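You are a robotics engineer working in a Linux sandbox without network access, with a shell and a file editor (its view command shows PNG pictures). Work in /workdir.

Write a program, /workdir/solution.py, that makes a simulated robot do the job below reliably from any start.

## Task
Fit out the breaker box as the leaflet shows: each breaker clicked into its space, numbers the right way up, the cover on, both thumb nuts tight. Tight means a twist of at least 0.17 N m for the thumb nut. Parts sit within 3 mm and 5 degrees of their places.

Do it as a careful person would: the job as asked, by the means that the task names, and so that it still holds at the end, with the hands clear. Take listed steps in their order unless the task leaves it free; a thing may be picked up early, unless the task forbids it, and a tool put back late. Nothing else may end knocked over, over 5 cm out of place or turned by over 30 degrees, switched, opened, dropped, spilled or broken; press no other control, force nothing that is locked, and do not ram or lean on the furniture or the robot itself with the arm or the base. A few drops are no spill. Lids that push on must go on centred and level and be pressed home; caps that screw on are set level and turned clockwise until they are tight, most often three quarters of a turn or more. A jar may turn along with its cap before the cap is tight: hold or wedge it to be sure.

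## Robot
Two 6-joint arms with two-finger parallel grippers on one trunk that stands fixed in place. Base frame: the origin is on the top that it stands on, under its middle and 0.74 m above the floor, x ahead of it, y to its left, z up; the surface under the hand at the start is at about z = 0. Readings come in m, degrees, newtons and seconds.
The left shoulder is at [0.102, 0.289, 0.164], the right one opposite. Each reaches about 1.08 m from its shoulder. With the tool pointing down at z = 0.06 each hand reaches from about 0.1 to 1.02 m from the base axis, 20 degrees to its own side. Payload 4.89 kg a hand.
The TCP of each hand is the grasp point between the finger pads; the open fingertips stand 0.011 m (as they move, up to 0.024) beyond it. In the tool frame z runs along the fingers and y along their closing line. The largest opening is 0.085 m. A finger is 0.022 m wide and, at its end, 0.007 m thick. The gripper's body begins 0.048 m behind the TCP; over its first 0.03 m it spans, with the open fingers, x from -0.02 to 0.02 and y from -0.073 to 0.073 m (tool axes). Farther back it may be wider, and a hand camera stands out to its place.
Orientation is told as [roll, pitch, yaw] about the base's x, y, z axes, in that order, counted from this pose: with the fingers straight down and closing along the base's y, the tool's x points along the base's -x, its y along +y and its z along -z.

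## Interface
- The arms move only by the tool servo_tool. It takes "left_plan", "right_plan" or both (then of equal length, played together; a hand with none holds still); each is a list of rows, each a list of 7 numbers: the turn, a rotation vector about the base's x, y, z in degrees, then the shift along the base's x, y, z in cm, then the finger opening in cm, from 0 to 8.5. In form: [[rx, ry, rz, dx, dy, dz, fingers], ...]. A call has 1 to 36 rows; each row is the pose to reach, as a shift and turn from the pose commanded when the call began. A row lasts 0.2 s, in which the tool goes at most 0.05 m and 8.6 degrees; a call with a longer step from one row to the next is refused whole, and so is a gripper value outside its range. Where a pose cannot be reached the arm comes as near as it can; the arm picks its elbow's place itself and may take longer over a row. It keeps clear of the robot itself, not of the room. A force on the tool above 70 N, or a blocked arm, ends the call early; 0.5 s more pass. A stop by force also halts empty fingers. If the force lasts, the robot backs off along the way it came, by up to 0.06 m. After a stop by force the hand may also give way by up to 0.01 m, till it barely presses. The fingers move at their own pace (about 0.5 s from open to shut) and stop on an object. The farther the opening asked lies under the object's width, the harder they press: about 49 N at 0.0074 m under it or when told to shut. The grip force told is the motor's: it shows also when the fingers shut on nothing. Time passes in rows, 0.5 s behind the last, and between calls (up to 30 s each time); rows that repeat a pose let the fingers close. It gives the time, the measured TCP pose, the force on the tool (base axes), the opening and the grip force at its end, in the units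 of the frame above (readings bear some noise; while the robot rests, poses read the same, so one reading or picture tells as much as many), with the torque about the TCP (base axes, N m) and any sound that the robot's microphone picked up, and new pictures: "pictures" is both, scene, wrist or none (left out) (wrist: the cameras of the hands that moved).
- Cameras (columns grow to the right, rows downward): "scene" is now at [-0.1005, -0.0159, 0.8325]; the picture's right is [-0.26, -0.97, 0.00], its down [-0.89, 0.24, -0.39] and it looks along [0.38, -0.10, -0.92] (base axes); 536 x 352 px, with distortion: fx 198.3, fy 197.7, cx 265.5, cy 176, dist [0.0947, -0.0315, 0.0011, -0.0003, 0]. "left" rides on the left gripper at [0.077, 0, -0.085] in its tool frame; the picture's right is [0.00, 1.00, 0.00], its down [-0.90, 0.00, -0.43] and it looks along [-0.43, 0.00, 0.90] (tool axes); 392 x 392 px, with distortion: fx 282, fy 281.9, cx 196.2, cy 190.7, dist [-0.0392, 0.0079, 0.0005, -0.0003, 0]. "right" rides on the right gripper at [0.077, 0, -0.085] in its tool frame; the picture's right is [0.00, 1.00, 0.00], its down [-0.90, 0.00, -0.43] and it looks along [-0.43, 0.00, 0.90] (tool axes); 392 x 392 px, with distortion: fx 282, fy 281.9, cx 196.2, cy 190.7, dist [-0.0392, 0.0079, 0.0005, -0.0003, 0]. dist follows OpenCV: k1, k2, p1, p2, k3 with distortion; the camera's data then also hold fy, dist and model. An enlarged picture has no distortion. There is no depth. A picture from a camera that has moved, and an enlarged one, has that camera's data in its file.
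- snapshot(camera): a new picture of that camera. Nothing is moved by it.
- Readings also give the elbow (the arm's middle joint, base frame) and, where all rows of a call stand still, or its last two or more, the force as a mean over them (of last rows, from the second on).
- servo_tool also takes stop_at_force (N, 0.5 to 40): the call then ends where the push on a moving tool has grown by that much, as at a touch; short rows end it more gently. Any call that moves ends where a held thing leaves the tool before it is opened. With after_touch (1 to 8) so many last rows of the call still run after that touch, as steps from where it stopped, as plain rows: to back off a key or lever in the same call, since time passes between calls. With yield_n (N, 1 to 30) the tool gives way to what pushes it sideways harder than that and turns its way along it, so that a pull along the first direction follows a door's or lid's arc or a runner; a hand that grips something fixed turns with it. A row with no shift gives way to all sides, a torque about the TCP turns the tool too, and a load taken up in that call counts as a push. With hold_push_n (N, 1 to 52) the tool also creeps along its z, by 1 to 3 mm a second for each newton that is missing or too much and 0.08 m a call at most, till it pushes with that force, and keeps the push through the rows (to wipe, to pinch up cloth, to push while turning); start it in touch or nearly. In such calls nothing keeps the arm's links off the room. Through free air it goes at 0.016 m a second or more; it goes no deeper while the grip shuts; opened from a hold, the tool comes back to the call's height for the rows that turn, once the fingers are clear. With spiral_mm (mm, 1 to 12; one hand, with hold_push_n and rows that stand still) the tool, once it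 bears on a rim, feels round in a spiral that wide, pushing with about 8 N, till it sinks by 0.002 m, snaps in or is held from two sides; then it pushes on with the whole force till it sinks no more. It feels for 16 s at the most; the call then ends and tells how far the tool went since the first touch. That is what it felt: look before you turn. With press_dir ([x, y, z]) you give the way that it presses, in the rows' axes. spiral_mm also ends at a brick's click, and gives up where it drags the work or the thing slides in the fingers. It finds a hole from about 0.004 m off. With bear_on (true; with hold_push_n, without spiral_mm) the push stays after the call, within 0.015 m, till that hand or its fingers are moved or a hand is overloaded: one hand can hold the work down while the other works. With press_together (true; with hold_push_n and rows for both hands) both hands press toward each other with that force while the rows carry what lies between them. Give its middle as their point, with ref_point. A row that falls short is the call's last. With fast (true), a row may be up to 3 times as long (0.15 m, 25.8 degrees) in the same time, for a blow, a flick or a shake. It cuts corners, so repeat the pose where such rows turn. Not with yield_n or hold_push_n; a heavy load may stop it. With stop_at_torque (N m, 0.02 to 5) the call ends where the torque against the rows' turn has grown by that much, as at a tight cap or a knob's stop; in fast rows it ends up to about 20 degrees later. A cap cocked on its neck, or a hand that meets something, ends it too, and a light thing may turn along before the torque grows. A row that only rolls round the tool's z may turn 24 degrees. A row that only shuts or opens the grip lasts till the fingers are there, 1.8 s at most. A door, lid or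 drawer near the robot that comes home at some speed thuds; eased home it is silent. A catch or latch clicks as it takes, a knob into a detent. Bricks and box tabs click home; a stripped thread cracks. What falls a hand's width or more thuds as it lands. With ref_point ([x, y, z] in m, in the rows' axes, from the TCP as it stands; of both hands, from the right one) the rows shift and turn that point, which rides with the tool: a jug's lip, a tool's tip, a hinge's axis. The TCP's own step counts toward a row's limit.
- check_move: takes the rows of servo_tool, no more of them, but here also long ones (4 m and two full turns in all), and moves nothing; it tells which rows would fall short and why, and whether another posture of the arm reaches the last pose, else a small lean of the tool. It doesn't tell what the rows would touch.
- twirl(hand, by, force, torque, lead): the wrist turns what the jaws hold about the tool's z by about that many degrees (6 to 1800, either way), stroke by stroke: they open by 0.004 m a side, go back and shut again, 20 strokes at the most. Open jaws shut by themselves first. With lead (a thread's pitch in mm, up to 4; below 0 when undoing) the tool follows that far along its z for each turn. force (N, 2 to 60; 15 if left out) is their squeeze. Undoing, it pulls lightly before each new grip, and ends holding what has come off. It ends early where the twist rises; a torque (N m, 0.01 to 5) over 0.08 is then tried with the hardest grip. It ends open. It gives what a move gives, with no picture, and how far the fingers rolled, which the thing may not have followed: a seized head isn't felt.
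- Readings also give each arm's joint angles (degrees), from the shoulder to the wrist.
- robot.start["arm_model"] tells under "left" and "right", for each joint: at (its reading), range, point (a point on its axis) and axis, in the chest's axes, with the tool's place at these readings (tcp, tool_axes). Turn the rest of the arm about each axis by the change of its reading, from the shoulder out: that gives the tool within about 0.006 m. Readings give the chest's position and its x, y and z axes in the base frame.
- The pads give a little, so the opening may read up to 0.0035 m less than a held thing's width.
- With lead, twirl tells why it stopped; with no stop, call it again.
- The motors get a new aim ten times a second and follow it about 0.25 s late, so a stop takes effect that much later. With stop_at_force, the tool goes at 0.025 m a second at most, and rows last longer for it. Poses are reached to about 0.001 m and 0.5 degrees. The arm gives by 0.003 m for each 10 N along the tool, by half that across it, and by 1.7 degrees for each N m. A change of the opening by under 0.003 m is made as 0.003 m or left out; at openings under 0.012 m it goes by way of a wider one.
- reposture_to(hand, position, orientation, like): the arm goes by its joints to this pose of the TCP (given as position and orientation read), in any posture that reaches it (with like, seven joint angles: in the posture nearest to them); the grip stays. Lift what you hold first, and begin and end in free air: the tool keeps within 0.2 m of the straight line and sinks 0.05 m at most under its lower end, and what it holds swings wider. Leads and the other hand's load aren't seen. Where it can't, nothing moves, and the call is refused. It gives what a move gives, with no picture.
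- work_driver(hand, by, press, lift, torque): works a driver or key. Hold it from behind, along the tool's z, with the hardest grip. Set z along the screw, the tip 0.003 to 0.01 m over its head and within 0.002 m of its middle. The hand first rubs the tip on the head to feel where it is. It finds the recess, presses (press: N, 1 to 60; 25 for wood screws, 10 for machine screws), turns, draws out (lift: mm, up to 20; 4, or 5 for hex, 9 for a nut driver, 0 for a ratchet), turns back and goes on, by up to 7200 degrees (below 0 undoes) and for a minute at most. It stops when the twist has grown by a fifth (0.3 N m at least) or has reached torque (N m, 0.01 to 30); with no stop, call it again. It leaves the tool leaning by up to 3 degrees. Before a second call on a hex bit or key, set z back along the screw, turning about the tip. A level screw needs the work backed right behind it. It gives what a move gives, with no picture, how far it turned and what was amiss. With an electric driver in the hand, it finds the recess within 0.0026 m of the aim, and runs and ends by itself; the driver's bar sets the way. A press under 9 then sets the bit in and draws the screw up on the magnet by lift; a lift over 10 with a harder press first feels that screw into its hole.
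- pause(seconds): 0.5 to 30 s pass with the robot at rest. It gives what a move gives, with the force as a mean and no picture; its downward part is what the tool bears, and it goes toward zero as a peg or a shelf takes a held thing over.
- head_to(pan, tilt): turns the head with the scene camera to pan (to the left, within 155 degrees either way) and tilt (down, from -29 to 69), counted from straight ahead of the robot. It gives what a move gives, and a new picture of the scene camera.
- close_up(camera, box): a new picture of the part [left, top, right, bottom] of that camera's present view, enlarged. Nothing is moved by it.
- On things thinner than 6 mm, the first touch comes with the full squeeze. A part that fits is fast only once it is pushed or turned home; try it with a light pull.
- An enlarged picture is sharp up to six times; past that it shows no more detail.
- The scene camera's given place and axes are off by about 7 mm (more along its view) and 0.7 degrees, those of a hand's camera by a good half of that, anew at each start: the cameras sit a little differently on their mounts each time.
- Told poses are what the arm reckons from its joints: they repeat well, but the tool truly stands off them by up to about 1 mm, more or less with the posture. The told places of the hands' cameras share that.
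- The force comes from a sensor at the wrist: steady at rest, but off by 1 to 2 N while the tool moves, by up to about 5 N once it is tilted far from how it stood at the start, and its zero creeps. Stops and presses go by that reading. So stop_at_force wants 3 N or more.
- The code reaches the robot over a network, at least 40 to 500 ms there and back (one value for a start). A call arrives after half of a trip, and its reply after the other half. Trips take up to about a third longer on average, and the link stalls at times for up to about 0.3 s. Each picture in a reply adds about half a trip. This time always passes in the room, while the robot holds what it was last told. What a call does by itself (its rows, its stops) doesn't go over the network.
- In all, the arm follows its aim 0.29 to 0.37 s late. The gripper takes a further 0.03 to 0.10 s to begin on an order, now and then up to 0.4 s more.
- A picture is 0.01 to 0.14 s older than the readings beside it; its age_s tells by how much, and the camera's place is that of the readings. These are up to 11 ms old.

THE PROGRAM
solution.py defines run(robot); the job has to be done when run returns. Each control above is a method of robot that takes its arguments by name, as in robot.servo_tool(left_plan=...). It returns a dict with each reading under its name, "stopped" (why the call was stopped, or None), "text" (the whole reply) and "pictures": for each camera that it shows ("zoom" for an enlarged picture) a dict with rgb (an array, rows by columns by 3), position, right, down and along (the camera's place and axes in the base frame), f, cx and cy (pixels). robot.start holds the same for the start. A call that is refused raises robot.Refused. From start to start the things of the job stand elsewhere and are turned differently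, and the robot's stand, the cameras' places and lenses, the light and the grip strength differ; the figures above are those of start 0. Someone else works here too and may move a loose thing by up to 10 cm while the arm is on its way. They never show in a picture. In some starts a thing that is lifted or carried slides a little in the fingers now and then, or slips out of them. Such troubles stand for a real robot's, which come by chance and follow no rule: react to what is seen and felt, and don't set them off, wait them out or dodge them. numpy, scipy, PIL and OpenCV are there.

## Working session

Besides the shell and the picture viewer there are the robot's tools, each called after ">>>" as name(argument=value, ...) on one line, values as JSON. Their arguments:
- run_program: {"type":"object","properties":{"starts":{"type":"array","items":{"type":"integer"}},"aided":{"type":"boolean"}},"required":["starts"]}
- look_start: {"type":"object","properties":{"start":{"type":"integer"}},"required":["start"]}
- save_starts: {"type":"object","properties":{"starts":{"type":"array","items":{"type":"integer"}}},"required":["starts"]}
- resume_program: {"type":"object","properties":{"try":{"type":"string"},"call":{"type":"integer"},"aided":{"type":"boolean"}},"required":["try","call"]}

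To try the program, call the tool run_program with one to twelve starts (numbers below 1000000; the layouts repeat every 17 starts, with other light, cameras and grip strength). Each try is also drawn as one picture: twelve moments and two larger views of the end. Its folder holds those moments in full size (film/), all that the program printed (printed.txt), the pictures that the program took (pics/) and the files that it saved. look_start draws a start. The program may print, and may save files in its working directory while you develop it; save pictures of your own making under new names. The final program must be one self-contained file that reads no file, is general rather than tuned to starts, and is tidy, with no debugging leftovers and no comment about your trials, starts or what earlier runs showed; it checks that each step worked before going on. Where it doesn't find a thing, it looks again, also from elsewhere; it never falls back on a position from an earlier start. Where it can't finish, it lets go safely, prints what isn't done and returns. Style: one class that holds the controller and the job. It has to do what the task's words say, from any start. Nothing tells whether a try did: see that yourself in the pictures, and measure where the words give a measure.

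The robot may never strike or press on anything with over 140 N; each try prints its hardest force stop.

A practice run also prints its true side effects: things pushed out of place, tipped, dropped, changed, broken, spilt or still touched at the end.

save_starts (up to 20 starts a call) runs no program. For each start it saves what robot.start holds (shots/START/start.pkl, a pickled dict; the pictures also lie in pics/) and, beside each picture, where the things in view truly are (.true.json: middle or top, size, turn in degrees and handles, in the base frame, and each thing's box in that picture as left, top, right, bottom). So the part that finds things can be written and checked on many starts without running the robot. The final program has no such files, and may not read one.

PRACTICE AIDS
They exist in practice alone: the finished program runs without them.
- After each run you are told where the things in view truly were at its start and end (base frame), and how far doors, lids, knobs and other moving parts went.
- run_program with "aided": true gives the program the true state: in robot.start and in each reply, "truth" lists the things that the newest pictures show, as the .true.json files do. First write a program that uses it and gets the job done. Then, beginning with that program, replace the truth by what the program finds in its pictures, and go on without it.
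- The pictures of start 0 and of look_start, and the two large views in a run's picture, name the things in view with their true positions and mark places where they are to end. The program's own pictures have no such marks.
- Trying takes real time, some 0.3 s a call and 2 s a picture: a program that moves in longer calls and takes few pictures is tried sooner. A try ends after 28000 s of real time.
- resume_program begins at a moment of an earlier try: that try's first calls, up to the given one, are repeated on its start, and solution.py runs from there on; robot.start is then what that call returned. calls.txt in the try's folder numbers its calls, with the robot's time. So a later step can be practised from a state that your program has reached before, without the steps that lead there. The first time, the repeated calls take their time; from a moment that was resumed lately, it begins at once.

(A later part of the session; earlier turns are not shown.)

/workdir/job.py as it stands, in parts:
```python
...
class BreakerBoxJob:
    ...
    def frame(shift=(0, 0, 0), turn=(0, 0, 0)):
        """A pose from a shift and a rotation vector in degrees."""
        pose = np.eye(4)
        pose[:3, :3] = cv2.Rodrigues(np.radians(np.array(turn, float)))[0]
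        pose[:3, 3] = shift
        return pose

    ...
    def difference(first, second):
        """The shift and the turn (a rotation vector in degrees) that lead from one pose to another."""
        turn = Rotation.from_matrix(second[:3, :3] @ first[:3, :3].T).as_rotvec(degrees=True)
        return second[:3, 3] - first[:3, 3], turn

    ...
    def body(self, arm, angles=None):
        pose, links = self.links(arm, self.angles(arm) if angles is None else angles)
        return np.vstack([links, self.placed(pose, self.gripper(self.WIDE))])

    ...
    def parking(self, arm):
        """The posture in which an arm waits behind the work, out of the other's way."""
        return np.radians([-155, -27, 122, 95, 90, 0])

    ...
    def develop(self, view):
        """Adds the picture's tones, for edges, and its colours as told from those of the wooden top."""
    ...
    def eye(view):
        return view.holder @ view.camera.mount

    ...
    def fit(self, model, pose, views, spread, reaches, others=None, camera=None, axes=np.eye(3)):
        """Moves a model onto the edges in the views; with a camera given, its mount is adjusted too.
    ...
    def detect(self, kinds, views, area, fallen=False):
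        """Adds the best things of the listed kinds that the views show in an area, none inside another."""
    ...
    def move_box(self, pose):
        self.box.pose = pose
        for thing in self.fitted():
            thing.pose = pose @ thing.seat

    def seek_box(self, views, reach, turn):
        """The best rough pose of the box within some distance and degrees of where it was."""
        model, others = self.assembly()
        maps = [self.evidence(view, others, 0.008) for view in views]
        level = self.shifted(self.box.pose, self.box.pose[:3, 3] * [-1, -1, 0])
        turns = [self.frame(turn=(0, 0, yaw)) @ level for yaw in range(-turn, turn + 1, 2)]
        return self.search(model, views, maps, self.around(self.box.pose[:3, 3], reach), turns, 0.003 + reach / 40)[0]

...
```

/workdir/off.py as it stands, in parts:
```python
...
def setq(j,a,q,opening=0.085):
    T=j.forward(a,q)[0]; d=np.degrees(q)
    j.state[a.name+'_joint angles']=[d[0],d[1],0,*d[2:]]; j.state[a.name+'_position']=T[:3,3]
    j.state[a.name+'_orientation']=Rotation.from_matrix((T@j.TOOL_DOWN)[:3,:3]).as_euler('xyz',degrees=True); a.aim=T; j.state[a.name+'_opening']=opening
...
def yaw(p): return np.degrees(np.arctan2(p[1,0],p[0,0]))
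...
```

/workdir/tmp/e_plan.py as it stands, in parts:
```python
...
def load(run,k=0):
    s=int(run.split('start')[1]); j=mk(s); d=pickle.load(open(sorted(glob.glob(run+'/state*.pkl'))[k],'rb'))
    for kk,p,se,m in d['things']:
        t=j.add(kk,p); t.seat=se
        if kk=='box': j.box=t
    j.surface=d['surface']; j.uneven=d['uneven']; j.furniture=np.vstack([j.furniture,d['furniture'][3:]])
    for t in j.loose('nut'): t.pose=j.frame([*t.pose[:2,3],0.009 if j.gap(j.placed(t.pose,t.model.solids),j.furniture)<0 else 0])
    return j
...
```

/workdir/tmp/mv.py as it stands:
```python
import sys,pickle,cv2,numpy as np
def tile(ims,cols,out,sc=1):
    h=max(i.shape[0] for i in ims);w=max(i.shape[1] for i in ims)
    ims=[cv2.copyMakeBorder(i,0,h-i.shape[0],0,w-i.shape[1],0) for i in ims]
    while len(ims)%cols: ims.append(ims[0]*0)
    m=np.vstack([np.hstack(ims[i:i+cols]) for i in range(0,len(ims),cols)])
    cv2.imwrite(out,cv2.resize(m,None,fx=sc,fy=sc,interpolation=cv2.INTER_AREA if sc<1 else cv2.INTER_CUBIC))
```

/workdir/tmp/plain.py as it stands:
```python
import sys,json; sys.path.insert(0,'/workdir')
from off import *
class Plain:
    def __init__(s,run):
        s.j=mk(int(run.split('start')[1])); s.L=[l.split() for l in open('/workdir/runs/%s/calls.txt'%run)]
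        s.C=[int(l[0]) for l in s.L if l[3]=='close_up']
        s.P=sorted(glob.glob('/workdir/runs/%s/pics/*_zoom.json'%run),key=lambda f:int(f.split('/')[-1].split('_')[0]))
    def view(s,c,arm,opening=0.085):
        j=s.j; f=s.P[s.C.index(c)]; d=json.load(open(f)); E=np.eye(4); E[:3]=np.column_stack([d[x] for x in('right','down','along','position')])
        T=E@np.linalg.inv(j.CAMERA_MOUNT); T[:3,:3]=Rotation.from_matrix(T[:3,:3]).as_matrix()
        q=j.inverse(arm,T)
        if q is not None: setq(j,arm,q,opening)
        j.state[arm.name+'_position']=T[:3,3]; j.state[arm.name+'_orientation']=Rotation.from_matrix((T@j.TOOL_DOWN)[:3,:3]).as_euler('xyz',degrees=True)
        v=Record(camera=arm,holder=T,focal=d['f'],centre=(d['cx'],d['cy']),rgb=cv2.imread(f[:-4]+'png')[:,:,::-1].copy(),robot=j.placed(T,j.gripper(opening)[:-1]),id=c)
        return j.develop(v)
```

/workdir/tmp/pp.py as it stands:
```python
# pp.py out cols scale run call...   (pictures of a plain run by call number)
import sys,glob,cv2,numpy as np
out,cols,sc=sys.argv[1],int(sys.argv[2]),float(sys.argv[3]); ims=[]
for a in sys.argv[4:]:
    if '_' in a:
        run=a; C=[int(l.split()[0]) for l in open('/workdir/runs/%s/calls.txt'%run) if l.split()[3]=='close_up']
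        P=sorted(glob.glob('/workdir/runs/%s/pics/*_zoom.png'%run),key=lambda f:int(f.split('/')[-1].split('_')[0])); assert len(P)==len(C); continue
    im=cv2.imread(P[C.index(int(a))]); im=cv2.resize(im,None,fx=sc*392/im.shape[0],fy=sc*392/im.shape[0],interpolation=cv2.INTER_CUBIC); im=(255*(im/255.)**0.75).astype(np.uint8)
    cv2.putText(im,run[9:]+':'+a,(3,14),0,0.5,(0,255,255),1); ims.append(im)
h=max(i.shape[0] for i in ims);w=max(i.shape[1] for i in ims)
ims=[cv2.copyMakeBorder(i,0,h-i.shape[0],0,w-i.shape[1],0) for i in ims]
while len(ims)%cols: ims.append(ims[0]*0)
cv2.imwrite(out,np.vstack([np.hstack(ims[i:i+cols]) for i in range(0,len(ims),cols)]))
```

```bash
cd /workdir; cat src/50_find.py src/80_job.py
```

```text
    # ------------------------------------------------------------------ finding the things

    def middle(self, thing):
        return self.carry(thing.pose, thing.model.middle)

    def lowest(self, model, pose):
        return self.carry(pose, model.marks[:, :3])[:, 2].min()

    def forget(self, *things):
        self.things = [thing for thing in self.things if not any(thing is other for other in things)]

    def loose(self, *kinds):
        """The known parts that are neither fitted nor held."""
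        return [thing for thing in self.things if thing.kind in (kinds or self.PARTS) and thing.seat is None
                and not any(arm.load and arm.load.thing is thing for arm in self.arms)]

    def missing(self, kinds):
        """The parts of these kinds whose whereabouts aren't known."""
        return [kind for kind in dict.fromkeys(kinds)
                for _ in range(self.PARTS.get(kind, 1) - sum(thing.kind == kind for thing in self.things))]

    def distinct(self, model, poses, count):
        """The first poses of a ranked list that differ from one another."""
        middles, left, chosen = poses[:, :3, :3] @ model.middle + poses[:, :3, 3], np.ones(len(poses), bool), []
        while left.any() and len(chosen) < count:
            first = left.argmax()
            chosen.append(poses[first])
            alike = poses[:, :3, 2] @ poses[first, :3, 2] > 0.94
            if model is not self.models["nut"]:
                alike &= abs(poses[:, :3, 1] @ poses[first, :3, 1]) > 0.94
            left &= ~(alike & (np.linalg.norm(middles - middles[first], axis=1) < 2.5 * model.step))
        return chosen

    def level(self, model, pose):
        """The nearest pose that has one of the model's faces flat, turned about the model's middle."""
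        axis = abs(pose[2, :3]).argmax()
        turn = Rotation.align_vectors([0, 0, 1], pose[:3, axis] * np.sign(pose[2, axis]))[0].as_rotvec(degrees=True)
        middle = self.carry(pose, model.middle)
        return self.frame(middle, turn) @ self.shifted(pose, -middle)

    def settled(self, model, pose):
        """A fitted pose put right: what is nearly level is level, and nothing lies under the table's top."""
        if self.apart(pose, self.level(model, pose))[1] < model.flat:
            pose = self.level(model, pose)
        return self.shifted(pose, (0, 0, max(0.0, -self.lowest(model, pose))))

    def detect(self, kinds, views, area, fallen=False):
        """Adds the best things of the listed kinds that the views show in an area, none inside another."""
        known, found, added = self.obstacles(), [], []
        for kind in sorted(set(kinds)):
            model = self.models[kind]
            maps = [self.evidence(view, known, model.step) for view in views]
            turns = [self.frame(turn=(0, 0, yaw)) @ rest for rest in model.rests for yaw in model.yaws]
            poses = self.search(model, views, maps, area, turns, model.step)
            guesses = [(pose, model.spread) for pose in self.distinct(model, poses, 3 + 4 * kinds.count(kind))]
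            if fallen:
                levers = [self.placed(thing.pose, thing.model.solids[-1:]) for thing in self.things
                          if thing.kind in self.BREAKERS]
                maps = [self.evidence(view, np.vstack([self.table, *levers]), model.step) for view in views]
                poses = self.search_fallen(model, views, maps, area)
                guesses += [(pose, (6, 6, 6, 10, 10, 10)) for pose in self.distinct(model, poses, 20)]
            for pose, spread in guesses:
                reaches = model.step * np.array([1100, 900, 700, 500, 350, 300])
                pose, support, count = self.fit(model, pose, views, spread, reaches, known)
                if count > 0.2 * len(model.marks) and (support > 0.5 or not fallen):
                    colour = np.average([self.rate(model, pose[None], *seen)[0] for seen in zip(views, maps)], weights=[
                        1 + len(self.visible_marks(model, pose, view, known)) for view in views])
                    found.append((min(support + colour, 3 * support), kind, self.settled(model, pose)))
        wanted = list(kinds)
        for merit, kind, pose in sorted(found, key=lambda entry: -entry[0]):
            model = self.models[kind]
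            solids, middle = self.placed(pose, model.solids), self.carry(pose, model.middle)
            rivals = self.loose() + [thing for thing in self.fitted() if thing.kind == kind]
            taken = any(np.linalg.norm(self.middle(thing) - middle) < 0.018 for thing in rivals)
            sunk = self.gap(solids, self.obstacles()[1:]) < -0.008 * merit
            if kind in wanted and merit > 1.15 and not taken and not sunk:
                wanted.remove(kind)
                added.append(self.add(kind, pose))
        return added

    def overview(self, area, height=0.0):
        """A view of an area from the head, with both arms out of the way."""
        for arm in self.arms:
            self.park(arm)
        return self.picture(self.head, np.array(list(itertools.product(area[:2], area[2:], (0, height)))))

    def nearer_arm(self, point):
        return self.arms[int(point[1] < 0)]

    @staticmethod
    def around(point, reach):
        return np.repeat(point[:2], 2) + reach * np.array([-1, 1, -1, 1])

    def find_near(self, kinds, point):
        """Looks for missing parts, however they may lie, round a point: with the head and from three sides."""
        area, point = self.around(point, 0.16), point * [1, 1, 0]
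        views = [self.overview(area, 0.08)] + self.look(self.nearer_arm(point), point, 0.335, 3)
        self.detect(self.missing(kinds), views, area, fallen=True)

    def find(self, kinds):
        """Looks for the missing parts of these kinds all over the table, first with the head alone."""
        first = "left" if kinds[0] in self.BREAKERS else "right"
        for area in sorted(self.AREAS.values(), key=lambda area: area is not self.AREAS[first]):
            if self.missing(kinds):
                views = [self.overview(area)]
                guesses = self.detect(self.missing(kinds), views, area)
                if sum(thing.kind in self.BREAKERS for thing in guesses) > 1:
                    points = np.array([self.middle(thing) for thing in guesses])
                    centre = (points.min(0) + points.max(0)) / 2
                    views += self.look(self.nearer_arm(centre), centre, 0.38, 3)
                    self.forget(*guesses)
                    for _ in range(2):
                        self.detect(self.missing(kinds), views, area)

    def search_order(self, start):
        """Where to look for a missing part, in turn: everywhere with the head (None), then round these points."""
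        grid = np.array(list(itertools.product((0.02, 0.28, 0.54), np.linspace(-0.52, 0.52, 5), [0])))
        return [None, *sorted([self.box.pose[:3, 3], *grid], key=lambda point: np.linalg.norm(point - start))]

    def search_on(self, kind):
        """Takes the next step in the search for a part."""
        if not self.unsearched:
            raise LookupError(f"no {kind} is to be seen")
        point = self.unsearched.pop(0)
        if point is None:
            self.find([kind])
        else:
            self.find_near([kind], point)

    def refit(self, thing, views, least=0.1):
        """Fits a part anew to close views. Tells whether they confirm it; None if they show too little of it."""
        model, others = thing.model, self.obstacles(thing)
        pose, support, count = self.fit(model, thing.pose, views, model.spread, (6, 5, 4, 3, 2, 1.5), others)
        if count < least * len(model.marks) * len(views):
            return None
        same, twin = (self.fit(model, guess, views, model.spread, (2, 1.5, 1.2), others)
                      for guess in (pose, pose @ model.twin))
        pose, support, _ = twin if twin[1] > same[1] + 0.04 * thing.sure else same
        if support < 0.5:
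            return False
        thing.pose, thing.sure = self.settled(model, pose), True
        return True

    def close_views(self, arm, thing):
        size = np.linalg.norm(thing.model.solids[:, 12:14], axis=1).max()
        views = self.look(arm, self.middle(thing), 0.17 + 1.1 * size, 2)
        if not views:
            raise RuntimeError(f"the {arm.name} hand can't get a view of the {thing.kind}")
        return views

    def inspect(self, arm, thing):
        """Looks at a part and what lies around it from close by, and seeks anew what isn't where it was."""
        centre, views = self.middle(thing), self.close_views(arm, thing)
        nearby = [other for other in self.loose() if np.linalg.norm(self.middle(other) - centre) < 0.15]
        verdicts = [(other, self.refit(other, views, 0.1 if other is thing else 0.25)) for other in nearby]
        gone = [other for other, verdict in verdicts if verdict is False or (verdict is None and other is thing)]
        self.forget(*gone)
        found = self.detect([other.kind for other in gone], views, self.around(centre, 0.13))
        if len(found) < sum(other.sure for other in gone):
            self.lost = centre
        thing.inspected = arm

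    # ------------------------------------------------------------------ keeping track of the box

    def fitted(self):
        return [thing for thing in self.things if thing.seat is not None]

    def assembly(self):
        """The box with all that has been fitted, as one model, and the solids of everything else."""
        parts = [(np.eye(4), self.box.model)] + [(thing.seat, thing.model) for thing in self.fitted()]
        held = [self.placed(self.tool(arm) @ arm.load.pose, arm.load.thing.model.solids)
                for arm in self.arms if arm.load]
        return self.joined(parts), np.vstack([self.obstacles(self.box, *self.fitted()), *held])

    def move_box(self, pose):
        self.box.pose = pose
        for thing in self.fitted():
            thing.pose = pose @ thing.seat

    def seek_box(self, views, reach, turn):
        """The best rough pose of the box within some distance and degrees of where it was."""
        model, others = self.assembly()
        maps = [self.evidence(view, others, 0.008) for view in views]
        level = self.shifted(self.box.pose, self.box.pose[:3, 3] * [-1, -1, 0])
        turns = [self.frame(turn=(0, 0, yaw)) @ level for yaw in range(-turn, turn + 1, 2)]
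        return self.search(model, views, maps, self.around(self.box.pose[:3, 3], reach), turns, 0.003 + reach / 40)[0]

    def calibrate(self, arm):
        """Measures the box and the mount of a hand's camera together, from views all round."""
        def measure(guess):
            arm.mount = self.CAMERA_MOUNT.copy()
            pose, support, _ = self.fit(self.box.model, guess, views, (15, 15, 3, 0.3, 0.3, 3),
                                        (11, 9, 7, 5, 4, 3, 2, 1.5, 1.5), camera=arm)
            return support, pose, arm.mount

        views = self.look(arm, self.box.pose[:3, 3] + [0, 0, 0.02], 0.29, 5, sight_angle=15, tool_angle=55)
        if len(views) < 3:
            return False
        guesses = [self.seek_box(some, 0.025, 4) for some in (views, views[-1:])]
        support, pose, mount = max((measure(guess @ self.frame(turn=(0, 0, yaw)))
                                    for guess in guesses for yaw in (0, 180)), key=lambda result: result[0])
        arm.mount = mount if support > 0.6 else self.CAMERA_MOUNT.copy()
        if support > 0.6:
            self.move_box(self.frame(pose[:3, 3], (0, 0, np.degrees(np.arctan2(pose[1, 0], pose[0, 0])))))
        return support > 0.6

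    def calibrate_head(self, rough):
        """Corrects the head camera's pose by the box, which it saw at a rough pose and the hands have measured."""
        view = self.overview(self.AREAS["middle"])
        eye = self.eye(view)
        seen, true = (self.unit(pose[:3, 3] - eye[:3, 3]) @ eye[:3, :3] for pose in (rough, self.box.pose))
        self.head.mount = self.frame(turn=np.degrees(self.cross(seen, true)))
        if self.fit(self.box.model, self.box.pose, [view], [0.01] * 6, (6, 5, 4, 3, 2, 2), camera=self.head)[1] < 0.7:
            self.head.mount = np.eye(4)

    def check_box(self, views):
        """Brings the box's pose up to date from views of a hand. Tells whether they show it."""
        model, others = self.assembly()
        best = self.fit(model, self.box.pose, views, (2, 2, 0.02, 0.002, 0.002, 1), (3, 2, 1.5, 1.2), others)
        if best[1] < 0.55:
            best = max(best, self.fit(model, self.seek_box(views, 0.11, 40), views, (8, 8, 0.02, 0.002, 0.002, 3),
                                      (8, 6, 4, 3, 2, 1.5, 1.2), others), key=lambda result: result[1])
        self.box_known = best[1] > 0.45
        if self.box_known:
            self.move_box(best[0])
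        return self.box_known

    def find_box(self):
        """Finds the box again, with the head and then from close by."""
        centre = self.seek_box([self.overview(self.AREAS["middle"])], 0.13, 44)[:3, 3]
        if not self.check_box(self.look(self.nearer_arm(centre), centre, 0.3, 2)):
            raise RuntimeError("the box isn't in sight")

    def survey(self):
        """Finds the leaflet, the box and the parts, and calibrates the cameras."""
        for arm in self.arms:
            if not self.parked(arm):
                self.draw_in(arm)
        for (pan, tilt), name in itertools.product(((0, 66), (0, 60), (15, 63)), ("middle", "left", "right")):
            self.turn_head(pan, tilt)
            self.forget(*self.things)
            self.detect(["leaflet"], [self.overview((0.3, 0.7, -0.35, 0.35), 0.3)], (0.3, 0.65, -0.3, 0.3))
            for self.box in self.detect(["box"], [self.overview(self.AREAS[name])], self.AREAS[name]):
                rough = self.box.pose
                if all(self.calibrate(arm) for arm in self.arms[::-1]):
                    self.calibrate_head(rough)
                    self.find(["cover", "nut"])
                    self.find(self.BREAKERS)
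                    return self.map_table()
        raise LookupError("the box wasn't found")

    def map_table(self):
        """Notes how far the table surely reaches, and where the boards under the parts make it uneven."""
        points = np.vstack([self.carry(thing.pose, thing.model.marks[:, :3]) for thing in self.things]
                           + [arm.base + [0, 0.06 * np.sign(arm.base[1]), 0] for arm in self.arms])
        self.surface = np.column_stack([points.min(0), points.max(0)])[:2].ravel() + [0.04, -0.01, 0.04, -0.04]
        if self.loose(*self.BREAKERS):
            points = np.vstack([self.carry(thing.pose, thing.model.marks[:, :3])
                                for thing in self.loose(*self.BREAKERS)]) * 1000
            low, high = points.min(0) - 10, points.max(0) + 10
            self.uneven.append(self.blocks([(low[0], high[0], low[1], high[1], 0, 9)]))
        for cover in self.loose("cover"):
            floor = self.shifted(cover.pose, (0, 0, -cover.pose[2, 3]))
            rack = self.blocks([(-110, 110, -147, 88, 0, 9), (-72, -58, -80, 80, 0, 21), (58, 72, -80, 80, 0, 21)])
            self.furniture = np.vstack([self.furniture, self.placed(floor, rack)])

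    # ------------------------------------------------------------------ the job

    def make_move(self, move):
        """Carries out a planned move: to a free spot or into a seat."""
        arm, thing = move.arm, move.thing
        if thing.kind == "cover" and move.seat is not None and not self.on_box(thing):
            self.preview(arm, self.box.pose @ move.seat @ move.grasp.pose)
        self.pick(arm, thing, move.grasp)
        if move.seat is None:
            return self.set_down(arm, move.place)
        fit_in = {"cover": self.lay_cover, "nut": self.screw_nut}.get(thing.kind, self.plug_breaker)
        for _ in range(3):
            self.heard = ""
            if fit_in(arm, move.seat):
                self.let_go(arm)
                return self.confirm(arm, thing, move.seat)
            self.raise_load(arm)
        raise RuntimeError(f"the {thing.kind} doesn't go into its place")

    def raise_load(self, arm):
        """Draws the load straight up till it is higher than the box and all in it."""
        bottom = self.lowest(arm.load.thing.model, arm.aim @ arm.load.pose)
        self.slide(arm, self.shifted(arm.aim, (0, 0, max(0.0, 0.092 - bottom))), step=0.01)

    def confirm(self, arm, thing, seat):
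        """Books a part as fitted. A breaker has clicked and a nut is tight; the cover must be seen to be down."""
        thing.pose = self.box.pose @ seat
        if thing.kind == "cover":
            if not self.refit(thing, self.close_views(arm, thing)):
                raise RuntimeError("the cover isn't where it was put")
            points = thing.model.marks[:, :3]
            if (self.carry(thing.pose, points) - self.carry(self.box.pose @ seat, points))[:, 2].max() > 0.003:
                raise RuntimeError("the cover isn't right down")
        thing.seat = seat
        self.move_box(self.box.pose)
        if thing.kind in self.BREAKERS:
            self.check_box([self.picture(arm)])

    def attempt(self, action, *arguments):
        """Does something that may go wrong. Tells whether it went well."""
        try:
            action(*arguments)
        except (RuntimeError, ValueError, self.robot.Refused) as trouble:
            self.mishap(trouble)
            return False
        return True

    def mishap(self, trouble):
        print(f"Trouble: {trouble}.")

    def put_away(self, arm):
        """Sets the load down on a free spot, upright if that can be done, or else back where it was taken from."""
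        load, thing = arm.load, arm.load.thing
        self.raise_load(arm)
        thing.pose, spots = self.tool(arm) @ load.pose, self.free_spots(thing)
        holds = [(self.present_grasp(arm), Record(cost=0, hover=self.angles(arm)))]
        places = (place for rest in (np.eye(4), *self.rests(thing)) if thing.kind != "cover"
                  for _, place in self.set_downs(arm, thing, thing.pose, holds, rest, spots))
        self.set_down(arm, next(places, load.origin))

    def lower_load(self, arm):
        """The last way to empty a hand: lowers the load where it is till it touches, and lets go."""
        height = self.lowest(arm.load.thing.model, arm.aim @ arm.load.pose)
        self.slide(arm, self.shifted(arm.aim, (0, 0, -height - 0.005)), step=0.004, stop_at_force=4)
        self.let_go(arm)

    def draw_clear(self, arm):
        """Draws an empty hand back along its fingers and up, out from among the things."""
        if arm.aim[2, 3] < 0.14:
            self.set_grip(arm, arm.grip)
            self.slide(arm, arm.aim @ self.frame((0, 0, -self.HOVER)), step=0.02)
        if self.lost is not None and not self.parked(arm):
            self.slide(arm, self.shifted(arm.aim, (0, 0, max(0.0, 0.2 - arm.aim[2, 3]))))

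    def recover(self):
        """After a mishap: empties the hands and draws them clear."""
        for arm in self.arms:
            arm.aim = self.tool(arm)
            for way in (self.put_away, self.put_away, self.put_away, self.lower_load):
                if arm.load:
                    self.attempt(way, arm)
            self.attempt(self.draw_clear, arm)

    def on_box(self, thing):
        """Whether some of a thing lies in the box or over it."""
        points = self.carry(np.linalg.inv(self.box.pose) @ thing.pose, thing.model.marks[:, :3])
        return (abs(points[:, :2]) < (0.122, 0.082)).all(1).any()

    def advance(self, kind, seats):
        """Does the next thing toward seating a part: looks for it, looks at it closely, or moves something.

        What has fallen into the box is taken out first.
        """
        if not self.box_known:
            self.find_box()
        if self.lost is not None:
            self.find_near(self.PARTS, self.lost)
            self.unsearched, self.lost = self.search_order(self.lost), None
        things = [thing for thing in self.loose() if self.on_box(thing)][:1] or self.loose(kind)
        if not things:
            return self.search_on(kind)
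        move = self.plan(things, seats if things[0].kind == kind else [])
        unseen = [thing for thing in things if thing.inspected is None]
        if move is None and not unseen:
            self.lost = self.middle(things[0])
            self.forget(things[0])
            raise RuntimeError(f"no hand can take hold of the {things[0].kind}")
        if move is None:
            self.inspect(self.nearer_arm(self.middle(unseen[0])), unseen[0])
        elif move.thing.inspected is not move.arm:
            self.inspect(move.arm, move.thing)
        else:
            move.thing.inspected, move.thing.failures = None, move.thing.failures + 1
            self.make_move(move)
            move.thing.failures -= 1

    def install(self, kind, seats):
        """Fits one part of a kind into one of the given seats, moving it or its neighbours first where need be."""
        count, patience = len(self.fitted()), 150
        self.unsearched = self.search_order(self.box.pose[:3, 3])
        while len(self.fitted()) == count:
            if patience < 0 or self.state["time_s"] > self.TIME_LIMIT:
                raise LookupError(f"no way was found to bring the {kind} to its place")
            patience -= 1
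            if not self.attempt(self.advance, kind, seats):
                patience -= 5
                self.recover()

    def steps(self):
        """The leaflet's steps in their order: a name, the kind of part, and its seats in the box's frame."""
        for kind in self.BREAKERS:
            for number, (wanted, x) in enumerate(self.SPACES, 1):
                if wanted == kind:
                    yield f"the {kind} breaker in space {number}", kind, [self.frame((x / 1000, 0, 0.011))]
        yield "the cover", "cover", [self.frame((0, 0, 0.056), (0, 0, yaw)) for yaw in (0, 180)]
        for name, y in (("the upper nut", 0.068), ("the lower nut", -0.068)):
            yield name, "nut", [self.frame((0, y, 0.058), (0, 0, yaw)) for yaw in range(0, 360, 45)]

    def work(self):
        left = list(self.steps())
        try:
            if not any(self.attempt(self.survey) for _ in range(3)):
                raise LookupError("the table couldn't be looked over")
            while left:
                self.install(*left[0][1:])
                left.pop(0)
            print("Done: the breakers have clicked in, the cover is on and both nuts are tight.")
        except LookupError as trouble:
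            print(f"Stopped, as {trouble}. Not done: {', '.join(step[0] for step in left)}.")
            self.recover()
        for arm in self.arms:
            self.attempt(self.park, arm)


def run(robot):
    BreakerBoxJob(robot).work()
```

```bash
cd /workdir; python tmp/pp.py tmp/a.png 5 0.85 030_start310 9 11 13 15 17 22 24 26 28 31 38 40 42 45 47; cat hooks.py tmp/t_lim.py; cat off.py
```

```text
import os, pickle, time, traceback, functools
np.set_printoptions(precision=4, suppress=True, linewidth=200)
LOG=open('log.txt','w')
def log(*a): print(*a,file=LOG,flush=True)
def r1(x,k=1): return np.round(np.array(x,float),k).tolist()
class Dev(BreakerBoxJob):
    nview=0; truth={}; ncall=0; verbose=False; quiet=0; t0=time.time()
    def now(self): return '[%d %.0fs]'%(self.ncall,self.state['time_s'])
    def call(self,name,**k):
        r=super().call(name,**k); self.ncall+=1
        e=[l for l in r['text'].split('\n') if not l.startswith(("left_","right_","chest","head","time_s","truth")) and "joints allow" not in l and l.strip()]
        arm=[a for a in self.arms if a.name+'_plan' in k or k.get('hand')==a.name]
        odd=r.get('stopped') or (e and name not in('close_up','head_to','snapshot'))
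        if name=='check_move': odd='fall short' in r['text']
        if arm and (odd or self.verbose):
            a=arm[0]; p=self.tool(a)[:3,3]; F=self.reading(a,'wrist_force')
            if self.box is not None and self.verbose: p=self.carry(np.linalg.inv(self.box.pose),p); F=F@self.box.pose[:3,:3]
            log('      *',self.now(),name,a.name,'p',r1(p*1000),'F',r1(F),'T',r1(self.reading(a,'torque'),2),'open',r1(self.reading(a,'opening')*1000),[x[:230] for x in e])
        if r.get('truth') and name in('close_up','head_to','snapshot'): self.truth=r['truth']
        return r
    def picture(self,camera,around=None):
        v=super().picture(camera,around); self.nview+=1; v.id=self.nview
        d=dict(camera=camera.name,mount=camera.mount,holder=v.holder,focal=v.focal,centre=v.centre,rgb=v.rgb,robot=v.robot,truth=self.truth,time=self.state['time_s'],wood=camera.wood,
               things=[(t.kind,t.pose,t.seat) for t in self.things],loads=[(a.name,a.load.thing.kind,a.load.pose) for a in self.arms if a.load])
        pickle.dump(d,open('v%03d.pkl'%v.id,'wb'))
        return v
    def fit(self,*a,**k):
        r=super().fit(*a,**k); self.lastfits.append(r); return r
    lastfits=[]
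    def sups(self): s=' '.join('%.2f/%d'%r[1:] for r in self.lastfits[:3])+(' best %.2f of %d'%(max(r[1] for r in self.lastfits),len(self.lastfits)) if len(self.lastfits)>3 else ''); self.lastfits=[]; return s
    def desc(self,t): return '%s@%s tilt %.0f'%(t.kind,r1(self.middle(t)*1000,1),np.degrees(np.arccos(np.clip(t.pose[2,2],-1,1))))
    def detect(self,kinds,views,area,fallen=False):
        t0=time.process_time(); r=super().detect(kinds,views,area,fallen)
        if kinds: log(self.now(),'detect','FALLEN %s %s cpu %.0f'%(kinds,r1(area,3),time.process_time()-t0) if fallen else '',len(kinds),'v',[v.id for v in views],[self.desc(t) for t in r])
        return r
    def calibrate(self,arm):
        self.lastfits=[]; r=super().calibrate(arm); log(self.now(),'calibrate',arm.name,r,self.sups(),r1(self.box.pose[:3,3]*1000),r1(np.degrees(np.arctan2(self.box.pose[1,0],self.box.pose[0,0])),2)); return r
    def refit(self,t,views,*a):
        self.lastfits=[]; p=t.pose; r=super().refit(t,views,*a); log('   refit',self.desc(t),r,self.sups(),'v',[v.id for v in views],'moved %.1f'%(1000*np.linalg.norm(self.middle(t)-self.carry(p,t.model.middle)))); return r
    def plan(self,things,seats):
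        t=time.process_time(); m=super().plan(things,seats)
        if m is None: log(self.now(),'plan NONE',[self.desc(x) for x in things]); return m
        T=m.thing.pose@m.grasp.pose
        log(self.now(),'plan',m.arm.name,self.desc(m.thing),'w%.0f lean %.0f'%(m.grasp.width*1000,np.degrees(np.arccos(min(1,-T[2,2])))),'SEAT' if m.seat is not None else 'to %s lean %.0f up %.0f'%(r1(m.place[:2,3]*1000,0),np.degrees(np.arccos(min(1,-(m.place@m.grasp.pose)[2,2]))),m.place[2,2]),'cpu %.1f'%(time.process_time()-t)); return m
    def pick(self,arm,thing,grasp):
        self.lastfits=[]; super().pick(arm,thing,grasp)
    def set_grip(self,arm,o):
        if o==0: log('   hover',self.sups(),'v',self.nview)
        super().set_grip(arm,o)
    def check_load(self,arm,view):
        self.lastfits=[]; p=arm.load.pose; ret=super().check_load(arm,view); d=self.difference(p,arm.load.pose); g=self.difference(np.linalg.inv(arm.load.grasp.pose),arm.load.pose)
        log('   load v%d'%view.id,self.sups(),'change',r1(d[0]*1000),r1(d[1]),'vs ideal',r1(g[0]*1000),r1(g[1]),'open',r1(self.reading(arm,'opening')*1000))
        return ret
    def note_load(self,arm,view):
        self.lastfits=[]; p=arm.load.pose; super().note_load(arm,view); d=self.difference(p,arm.load.pose)
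        log('   grip v%d'%view.id,self.sups(),'marks',len(arm.load.looks.marks),'change',r1(d[0]*1000),r1(d[1]),'open',r1(self.reading(arm,'opening')*1000))
    DROPS=0; dropping=False; ndrop=0
    def travel(self,arm,goal):
        if not hasattr(self,'rng'): self.rng=np.random.default_rng(int(1e4*abs(self.robot.start['left_position'][0]))+self.ncall)
        self.dropping=bool(arm.load) and self.rng.uniform()<self.dropchance(arm) and goal is not None and abs(goal-self.angles(arm)).max()>0.2
        try: super().travel(arm,goal)
        finally: self.dropping=False
    def dropchance(self,arm): return self.DROPS
    def droprow(self,n): return int(n*self.rng.uniform()**0.6)
    def plan_rows(self,arm,poses):
        r=super().plan_rows(arm,poses)
        if self.dropping and len(poses)<=34:
            rows=r[arm.name+'_plan']; k=min(self.droprow(len(rows)),len(rows)-1); log('   INDUCED DROP row',k,'of',len(rows)); del rows[k+2:]; self.dropping=False
            for row in rows[k:]: row[6]=min(8.5,arm.load.grasp.width*100+2)
        return r
    def check_box(self,views):
        self.lastfits=[]; p=self.box.pose
        try: return super().check_box(views)
        finally: d=self.difference(p,self.box.pose); log('   box v%d'%views[0].id,self.sups(),'change',r1(d[0]@p[:3,:3]*1000),r1(d[1][2],2))
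    def loud(f):
        def g(self,*a):
            self.verbose=True
            try: return getattr(BreakerBoxJob,f)(self,*a)
            finally: self.verbose=False
        return g
    plug_breaker=loud('plug_breaker'); lay_cover=loud('lay_cover'); screw_nut=loud('screw_nut')
    def confirm(self,arm,t,seat):
        try: return super().confirm(arm,t,seat)
        finally:
            if t.kind not in self.BREAKERS: log('   confirm',t.kind,t.seat is not None,'seat',r1((self.box.pose@seat@self.frame(t.model.middle))[:3,3]*1000))
    def mishap(self,t):
        log(self.now(),'MISHAP',t,self.sups(),'v',self.nview,'lost',None if self.lost is None else r1(self.lost*1000,0)); print(self.now(),t)
    def recover(self):
        import sys
        if sys.exc_info()[0]: log(traceback.format_exc())
        super().recover()
    def install(self,kind,seats):
        log(self.now(),'=== install',kind,r1(seats[0][:3,3]*1000),'real %.0f'%(time.time()-self.t0))
        pickle.dump(dict(things=[(t.kind,t.pose,t.seat,t.moved) for t in self.things],mounts=[c.mount for c in (*self.arms,self.head)],wood=[c.wood for c in (*self.arms,self.head)],
            head=self.head.pose,surface=self.surface,uneven=self.uneven,furniture=self.furniture,nview=self.nview),open('state%04d.pkl'%self.ncall,'wb'))
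        return super().install(kind,seats)
    def restore(self,f):
        d=pickle.load(open(f,'rb'))
        for k,p,s,m in d['things']:
            t=self.add(k,p); t.seat=s; t.moved=m
            if k=='box': self.box=t
        for c,m,w in zip((*self.arms,self.head),d['mounts'],d['wood']): c.mount=m; c.wood=w
        self.head.pose=d['head']; self.surface=d['surface']; self.uneven=d['uneven']; self.furniture=d['furniture']
def resumed(robot,run,state):
    S=pickle.load(open('/workdir/runs/%s/start.pkl'%run,'rb')) if os.path.exists('/workdir/runs/%s/start.pkl'%run) else pickle.load(open('/workdir/shots/%s/start.pkl'%run.split('start')[1],'rb'))
    for k in ('arm_model','pictures'): robot.start[k]=S[k]
    j=Dev(robot); j.restore('/workdir/runs/%s/state%04d.pkl'%(run,state)); j.ncall=state
    for a in j.arms: a.grip=float(j.reading(a,'opening'))
    return j
def run(robot):
    pickle.dump({k:robot.start[k] for k in ('arm_model','pictures')},open('start.pkl','wb'))
    j=Dev(robot)
    try: j.work()
    except Exception: log(traceback.format_exc()); raise
    log(j.now(),'END real %.0f'%(time.time()-j.t0))
Dev.TIME_LIMIT=2300
import pickle,numpy as np,time,glob,cv2,importlib,sys
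from job import *
np.set_printoptions(precision=3,suppress=True,linewidth=200)
def mk(start=0):
    class R: pass
    R.start=pickle.load(open(f'/workdir/shots/{start%17}/start.pkl','rb'))
    j=BreakerBoxJob(R); j.state=dict(j.state)
    for a in j.arms: setq(j,a,j.parking(a))
    return j
def setq(j,a,q,opening=0.085):
    T=j.forward(a,q)[0]; d=np.degrees(q)
    j.state[a.name+'_joint angles']=[d[0],d[1],0,*d[2:]]; j.state[a.name+'_position']=T[:3,3]
    j.state[a.name+'_orientation']=Rotation.from_matrix((T@j.TOOL_DOWN)[:3,:3]).as_euler('xyz',degrees=True); a.aim=T; j.state[a.name+'_opening']=opening
def view(j,run,i,mount=False):
    d=pickle.load(open(f'{run}/v{i:03d}.pkl','rb'))
    cam={'left':j.arms[0],'right':j.arms[1],'scene':j.head}[d['camera']]
    if mount: cam.mount=d['mount']
    d['robot']=np.vstack([j.mast[:-1],d['robot'][3:]]) if d['robot'][2,2]>0.8 else d['robot']
    v=Record(camera=cam,holder=d['holder'],focal=d['focal'],centre=d['centre'],rgb=d['rgb'],robot=d['robot'],truth=d['truth'],id=i,things=d['things'])
    return j.develop(v)
sys.path.insert(0,'/workdir/tmp')
from mv import tile
def draw(j,v,items,sc=2,others=None):
    im=cv2.resize(v.rgb[:,:,::-1],None,fx=sc,fy=sc,interpolation=cv2.INTER_CUBIC); im=(255*(im/255.)**0.8).astype(np.uint8)
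    for k,(m,p) in enumerate(items):
        o=np.vstack([j.table]+[j.placed(q,n.solids) for i,(n,q) in enumerate(items) if i!=k])
        mk_=j.visible_marks(m,p,v,o)
        for u in j.project(v,j.carry(p,mk_[:,:3]))[0]: cv2.circle(im,tuple(np.round(((u+.5)*sc-.5)*8).astype(int)),8,[(0,255,0),(0,0,255),(255,0,255),(255,255,0),(0,255,255),(255,80,0),(0,140,255)][k%7],-1,cv2.LINE_AA,3)
    return im
def yaw(p): return np.degrees(np.arctan2(p[1,0],p[0,0]))
def truth(run,n): return [t for t in pickle.load(open(run+'/truth.pkl','rb')) if t['name'].endswith(n)]
def calmk(s):
    c=pickle.load(open('/workdir/tmp/cal.pkl','rb'))[s]; j=mk(s)
    for cam,m,w in zip([*j.arms,j.head],c['mounts'],c['wood']): cam.mount=m; cam.wood=w
    j.box=j.add('box',c['box']); return j,f'/workdir/runs/010_start{s}'
DATA=[0,1,2,3,5,6,7,9,10,12,13]
```

View /workdir/tmp/a.png

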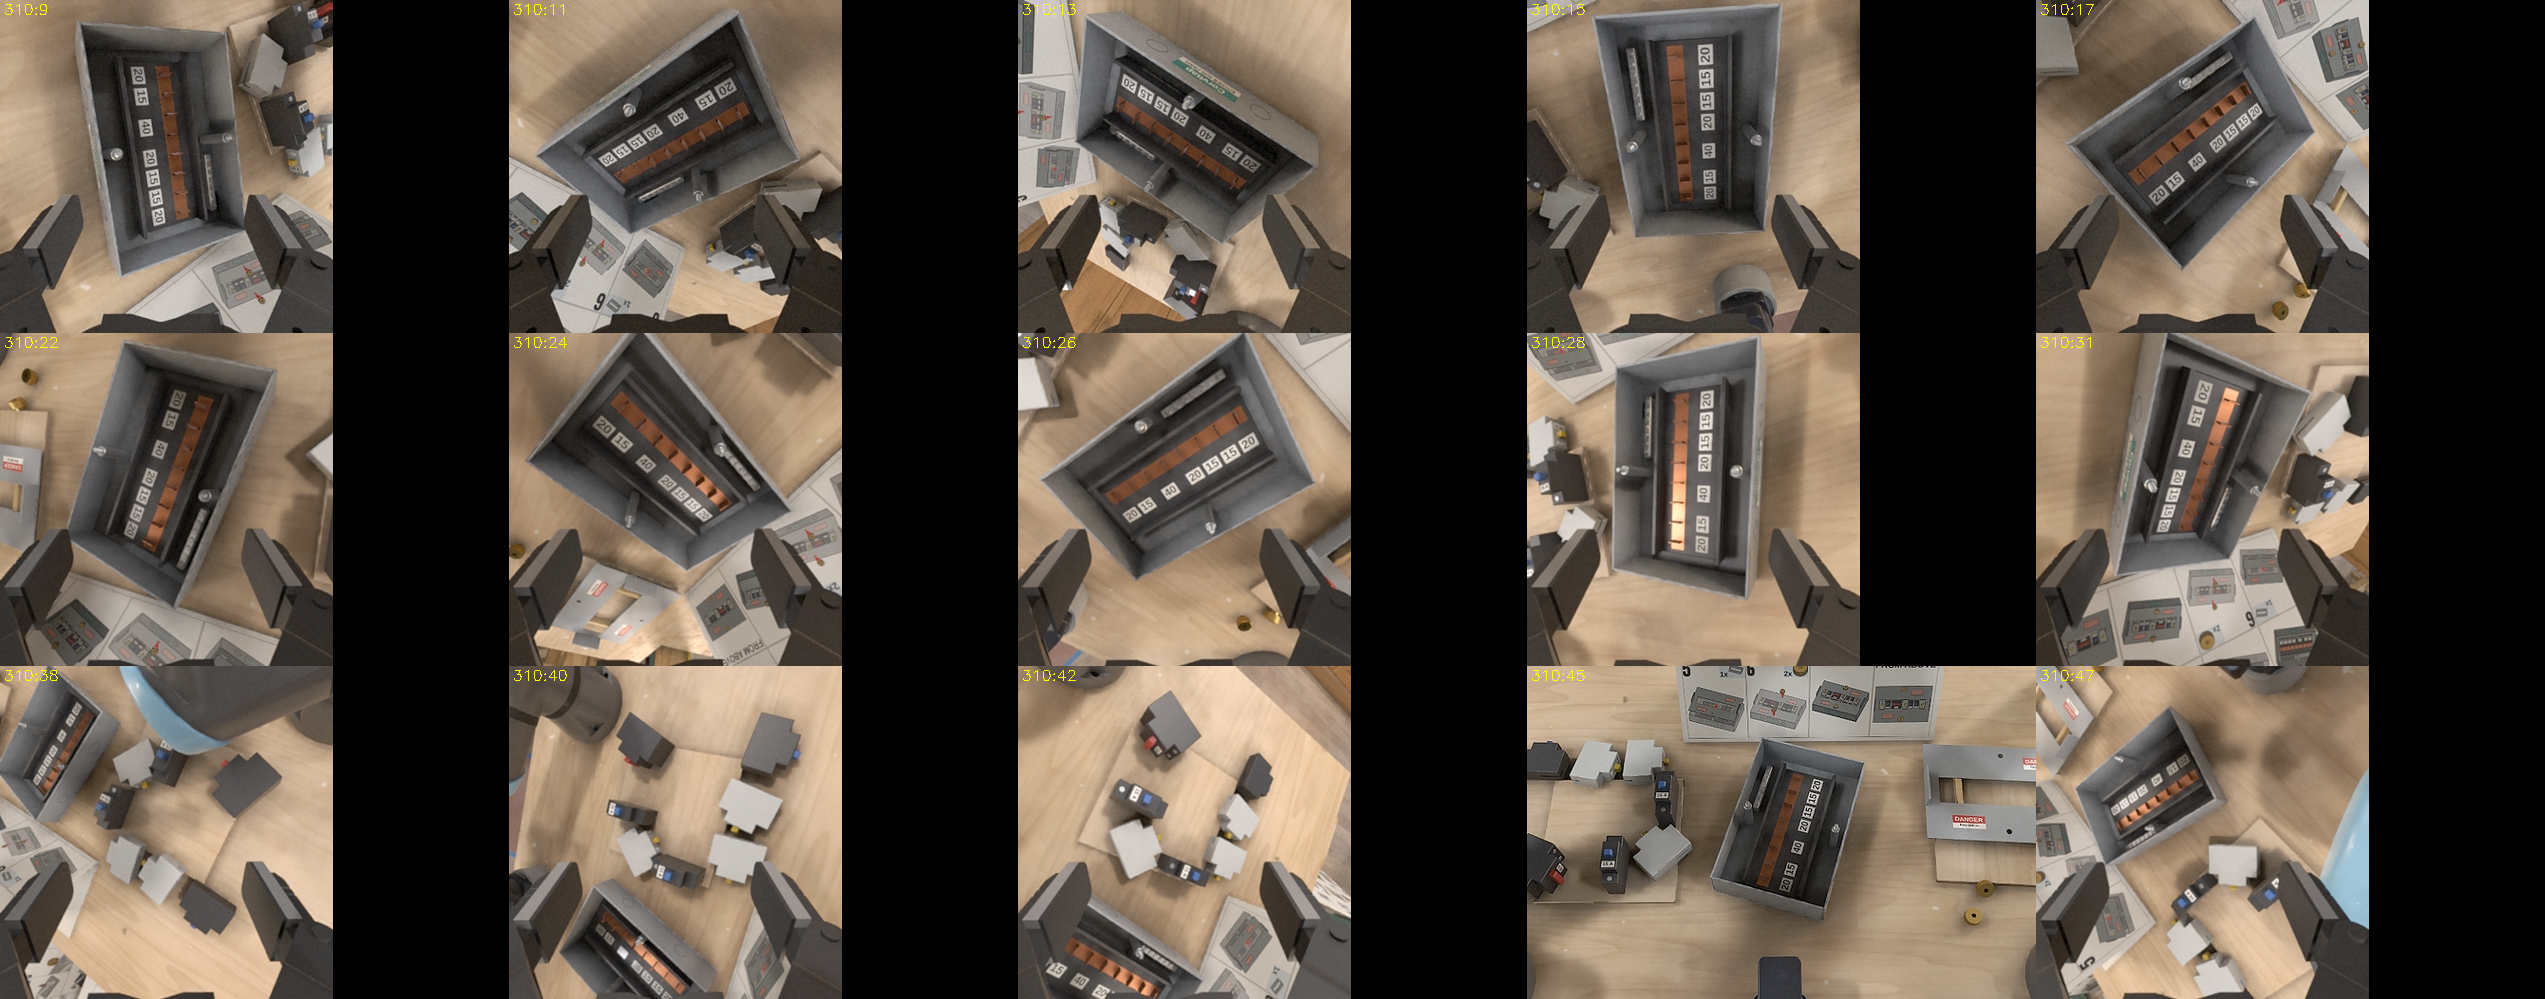

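```bash
cd /workdir; ls runs/030_start310 | head; cat > tmp/q1.py <<'E'
from plain import *
P=Plain('030_start310'); j=P.j
import json
# head views
def head(c):
    f=P.P[P.C.index(c)]; d=json.load(open(f)); E=np.eye(4); E[:3]=np.column_stack([d[x] for x in('right','down','along','position')])
    j.head.pose=E
    v=Record(camera=j.head,holder=E,focal=d['f'],centre=(d['cx'],d['cy']),rgb=cv2.imread(f[:-4]+'png')[:,:,::-1].copy(),robot=np.vstack([j.mast[:-1]]+[j.body(a) for a in j.arms]),id=c)
    return j.develop(v)
print(j.detect(['leaflet'],[head(6)],(0.3,0.65,-0.3,0.3))[0].pose)
j.box=j.detect(['box'],[head(7)],j.AREAS['middle'])[0]; rough=j.box.pose; print(rough[:3,3],yaw(rough))
for arm,cs in ((j.arms[1],(9,11,13,15,17)),(j.arms[0],(22,24,26,28,31))):
    views=[P.view(c,arm) for c in cs]; setq(j,arm,j.parking(arm))
    print(arm.name,'wood',arm.wood)
    guesses=[j.seek_box(s,0.025,4) for s in (views,views[-1:])]
    R=[]
    for g in guesses:
        for y in (0,180):
            arm.mount=j.CAMERA_MOUNT.copy()
            pose,s,n=j.fit(j.box.model,g@j.frame(turn=(0,0,y)),views,(15,15,3,0.3,0.3,3),(11,9,7,5,4,3,2,1.5,1.5),camera=arm)
            d=j.difference(j.CAMERA_MOUNT,arm.mount)
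            print(arm.name,'%.2f'%s,n,pose[:3,3]*1000,'%.2f'%yaw(pose),'mount',d[0]*1000,d[1]); R.append((s,pose,arm.mount))
    s,pose,arm.mount=max(R,key=lambda r:r[0]); j.move_box(j.frame(pose[:3,3],(0,0,yaw(pose))))
    print([ '%.2f'%j.fit(j.box.model,pose,[v],[0.01]*6,(2,1.5))[1] for v in views])
pickle.dump(dict(m=[a.mount for a in j.arms],w=[c.wood for c in (*j.arms,j.head)],box=j.box.pose),open('tmp/q310.pkl','wb'))
E
PYTHONPATH=$PYTHONPATH:/workdir/tmp OMP_NUM_THREADS=1 python tmp/q1.py
```

```text
calls.txt
film
film.png
pics
printed.txt
solution.py
[[ 0.013  0.48  -0.877  0.478]
 [-1.     0.006 -0.011 -0.044]
 [ 0.     0.877  0.48   0.005]
 [ 0.     0.     0.     1.   ]]
[ 0.288 -0.014  0.   ] -16.16302328131452
right wood [np.float32(4.8788767), np.float32(0.41946816), np.float32(0.052153587)]
right 0.91 2420 [294.242 -17.46    0.578] -16.70 mount [-3.145  2.006 -2.221] [ 0.089 -0.196 -0.047]
right 0.73 2419 [294.241 -17.541   0.578] 163.32 mount [-3.124  2.071 -2.24 ] [ 0.114 -0.199 -0.063]
right 0.91 2420 [294.24  -17.461   0.586] -16.70 mount [-3.143  2.014 -2.223] [ 0.091 -0.197 -0.048]
right 0.73 2419 [294.239 -17.544   0.58 ] 163.32 mount [-3.138  2.073 -2.246] [ 0.112 -0.196 -0.06 ]
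['0.96', '0.91', '0.89', '0.93', '0.85']
left wood [np.float32(4.6702113), np.float32(0.4840541), np.float32(0.053912163)]
left 0.89 2427 [294.784 -16.742   1.833] -16.49 mount [-6.272  2.984  1.616] [-0.543 -0.065 -0.687]
left 0.59 2425 [295.643 -17.3     1.664] 163.00 mount [-0.88   3.745  2.358] [-0.661 -0.824  0.014]
left 0.54 2273 [292.649 -19.907   1.172] -17.29 mount [-0.194 -2.006  2.577] [-1.251 -0.962  0.182]
left 0.46 2254 [292.731 -19.823   1.241] 162.80 mount [-0.241 -2.237  2.555] [-1.294 -0.963  0.109]
['0.90', '0.86', '0.88', '0.94', '0.88']
```

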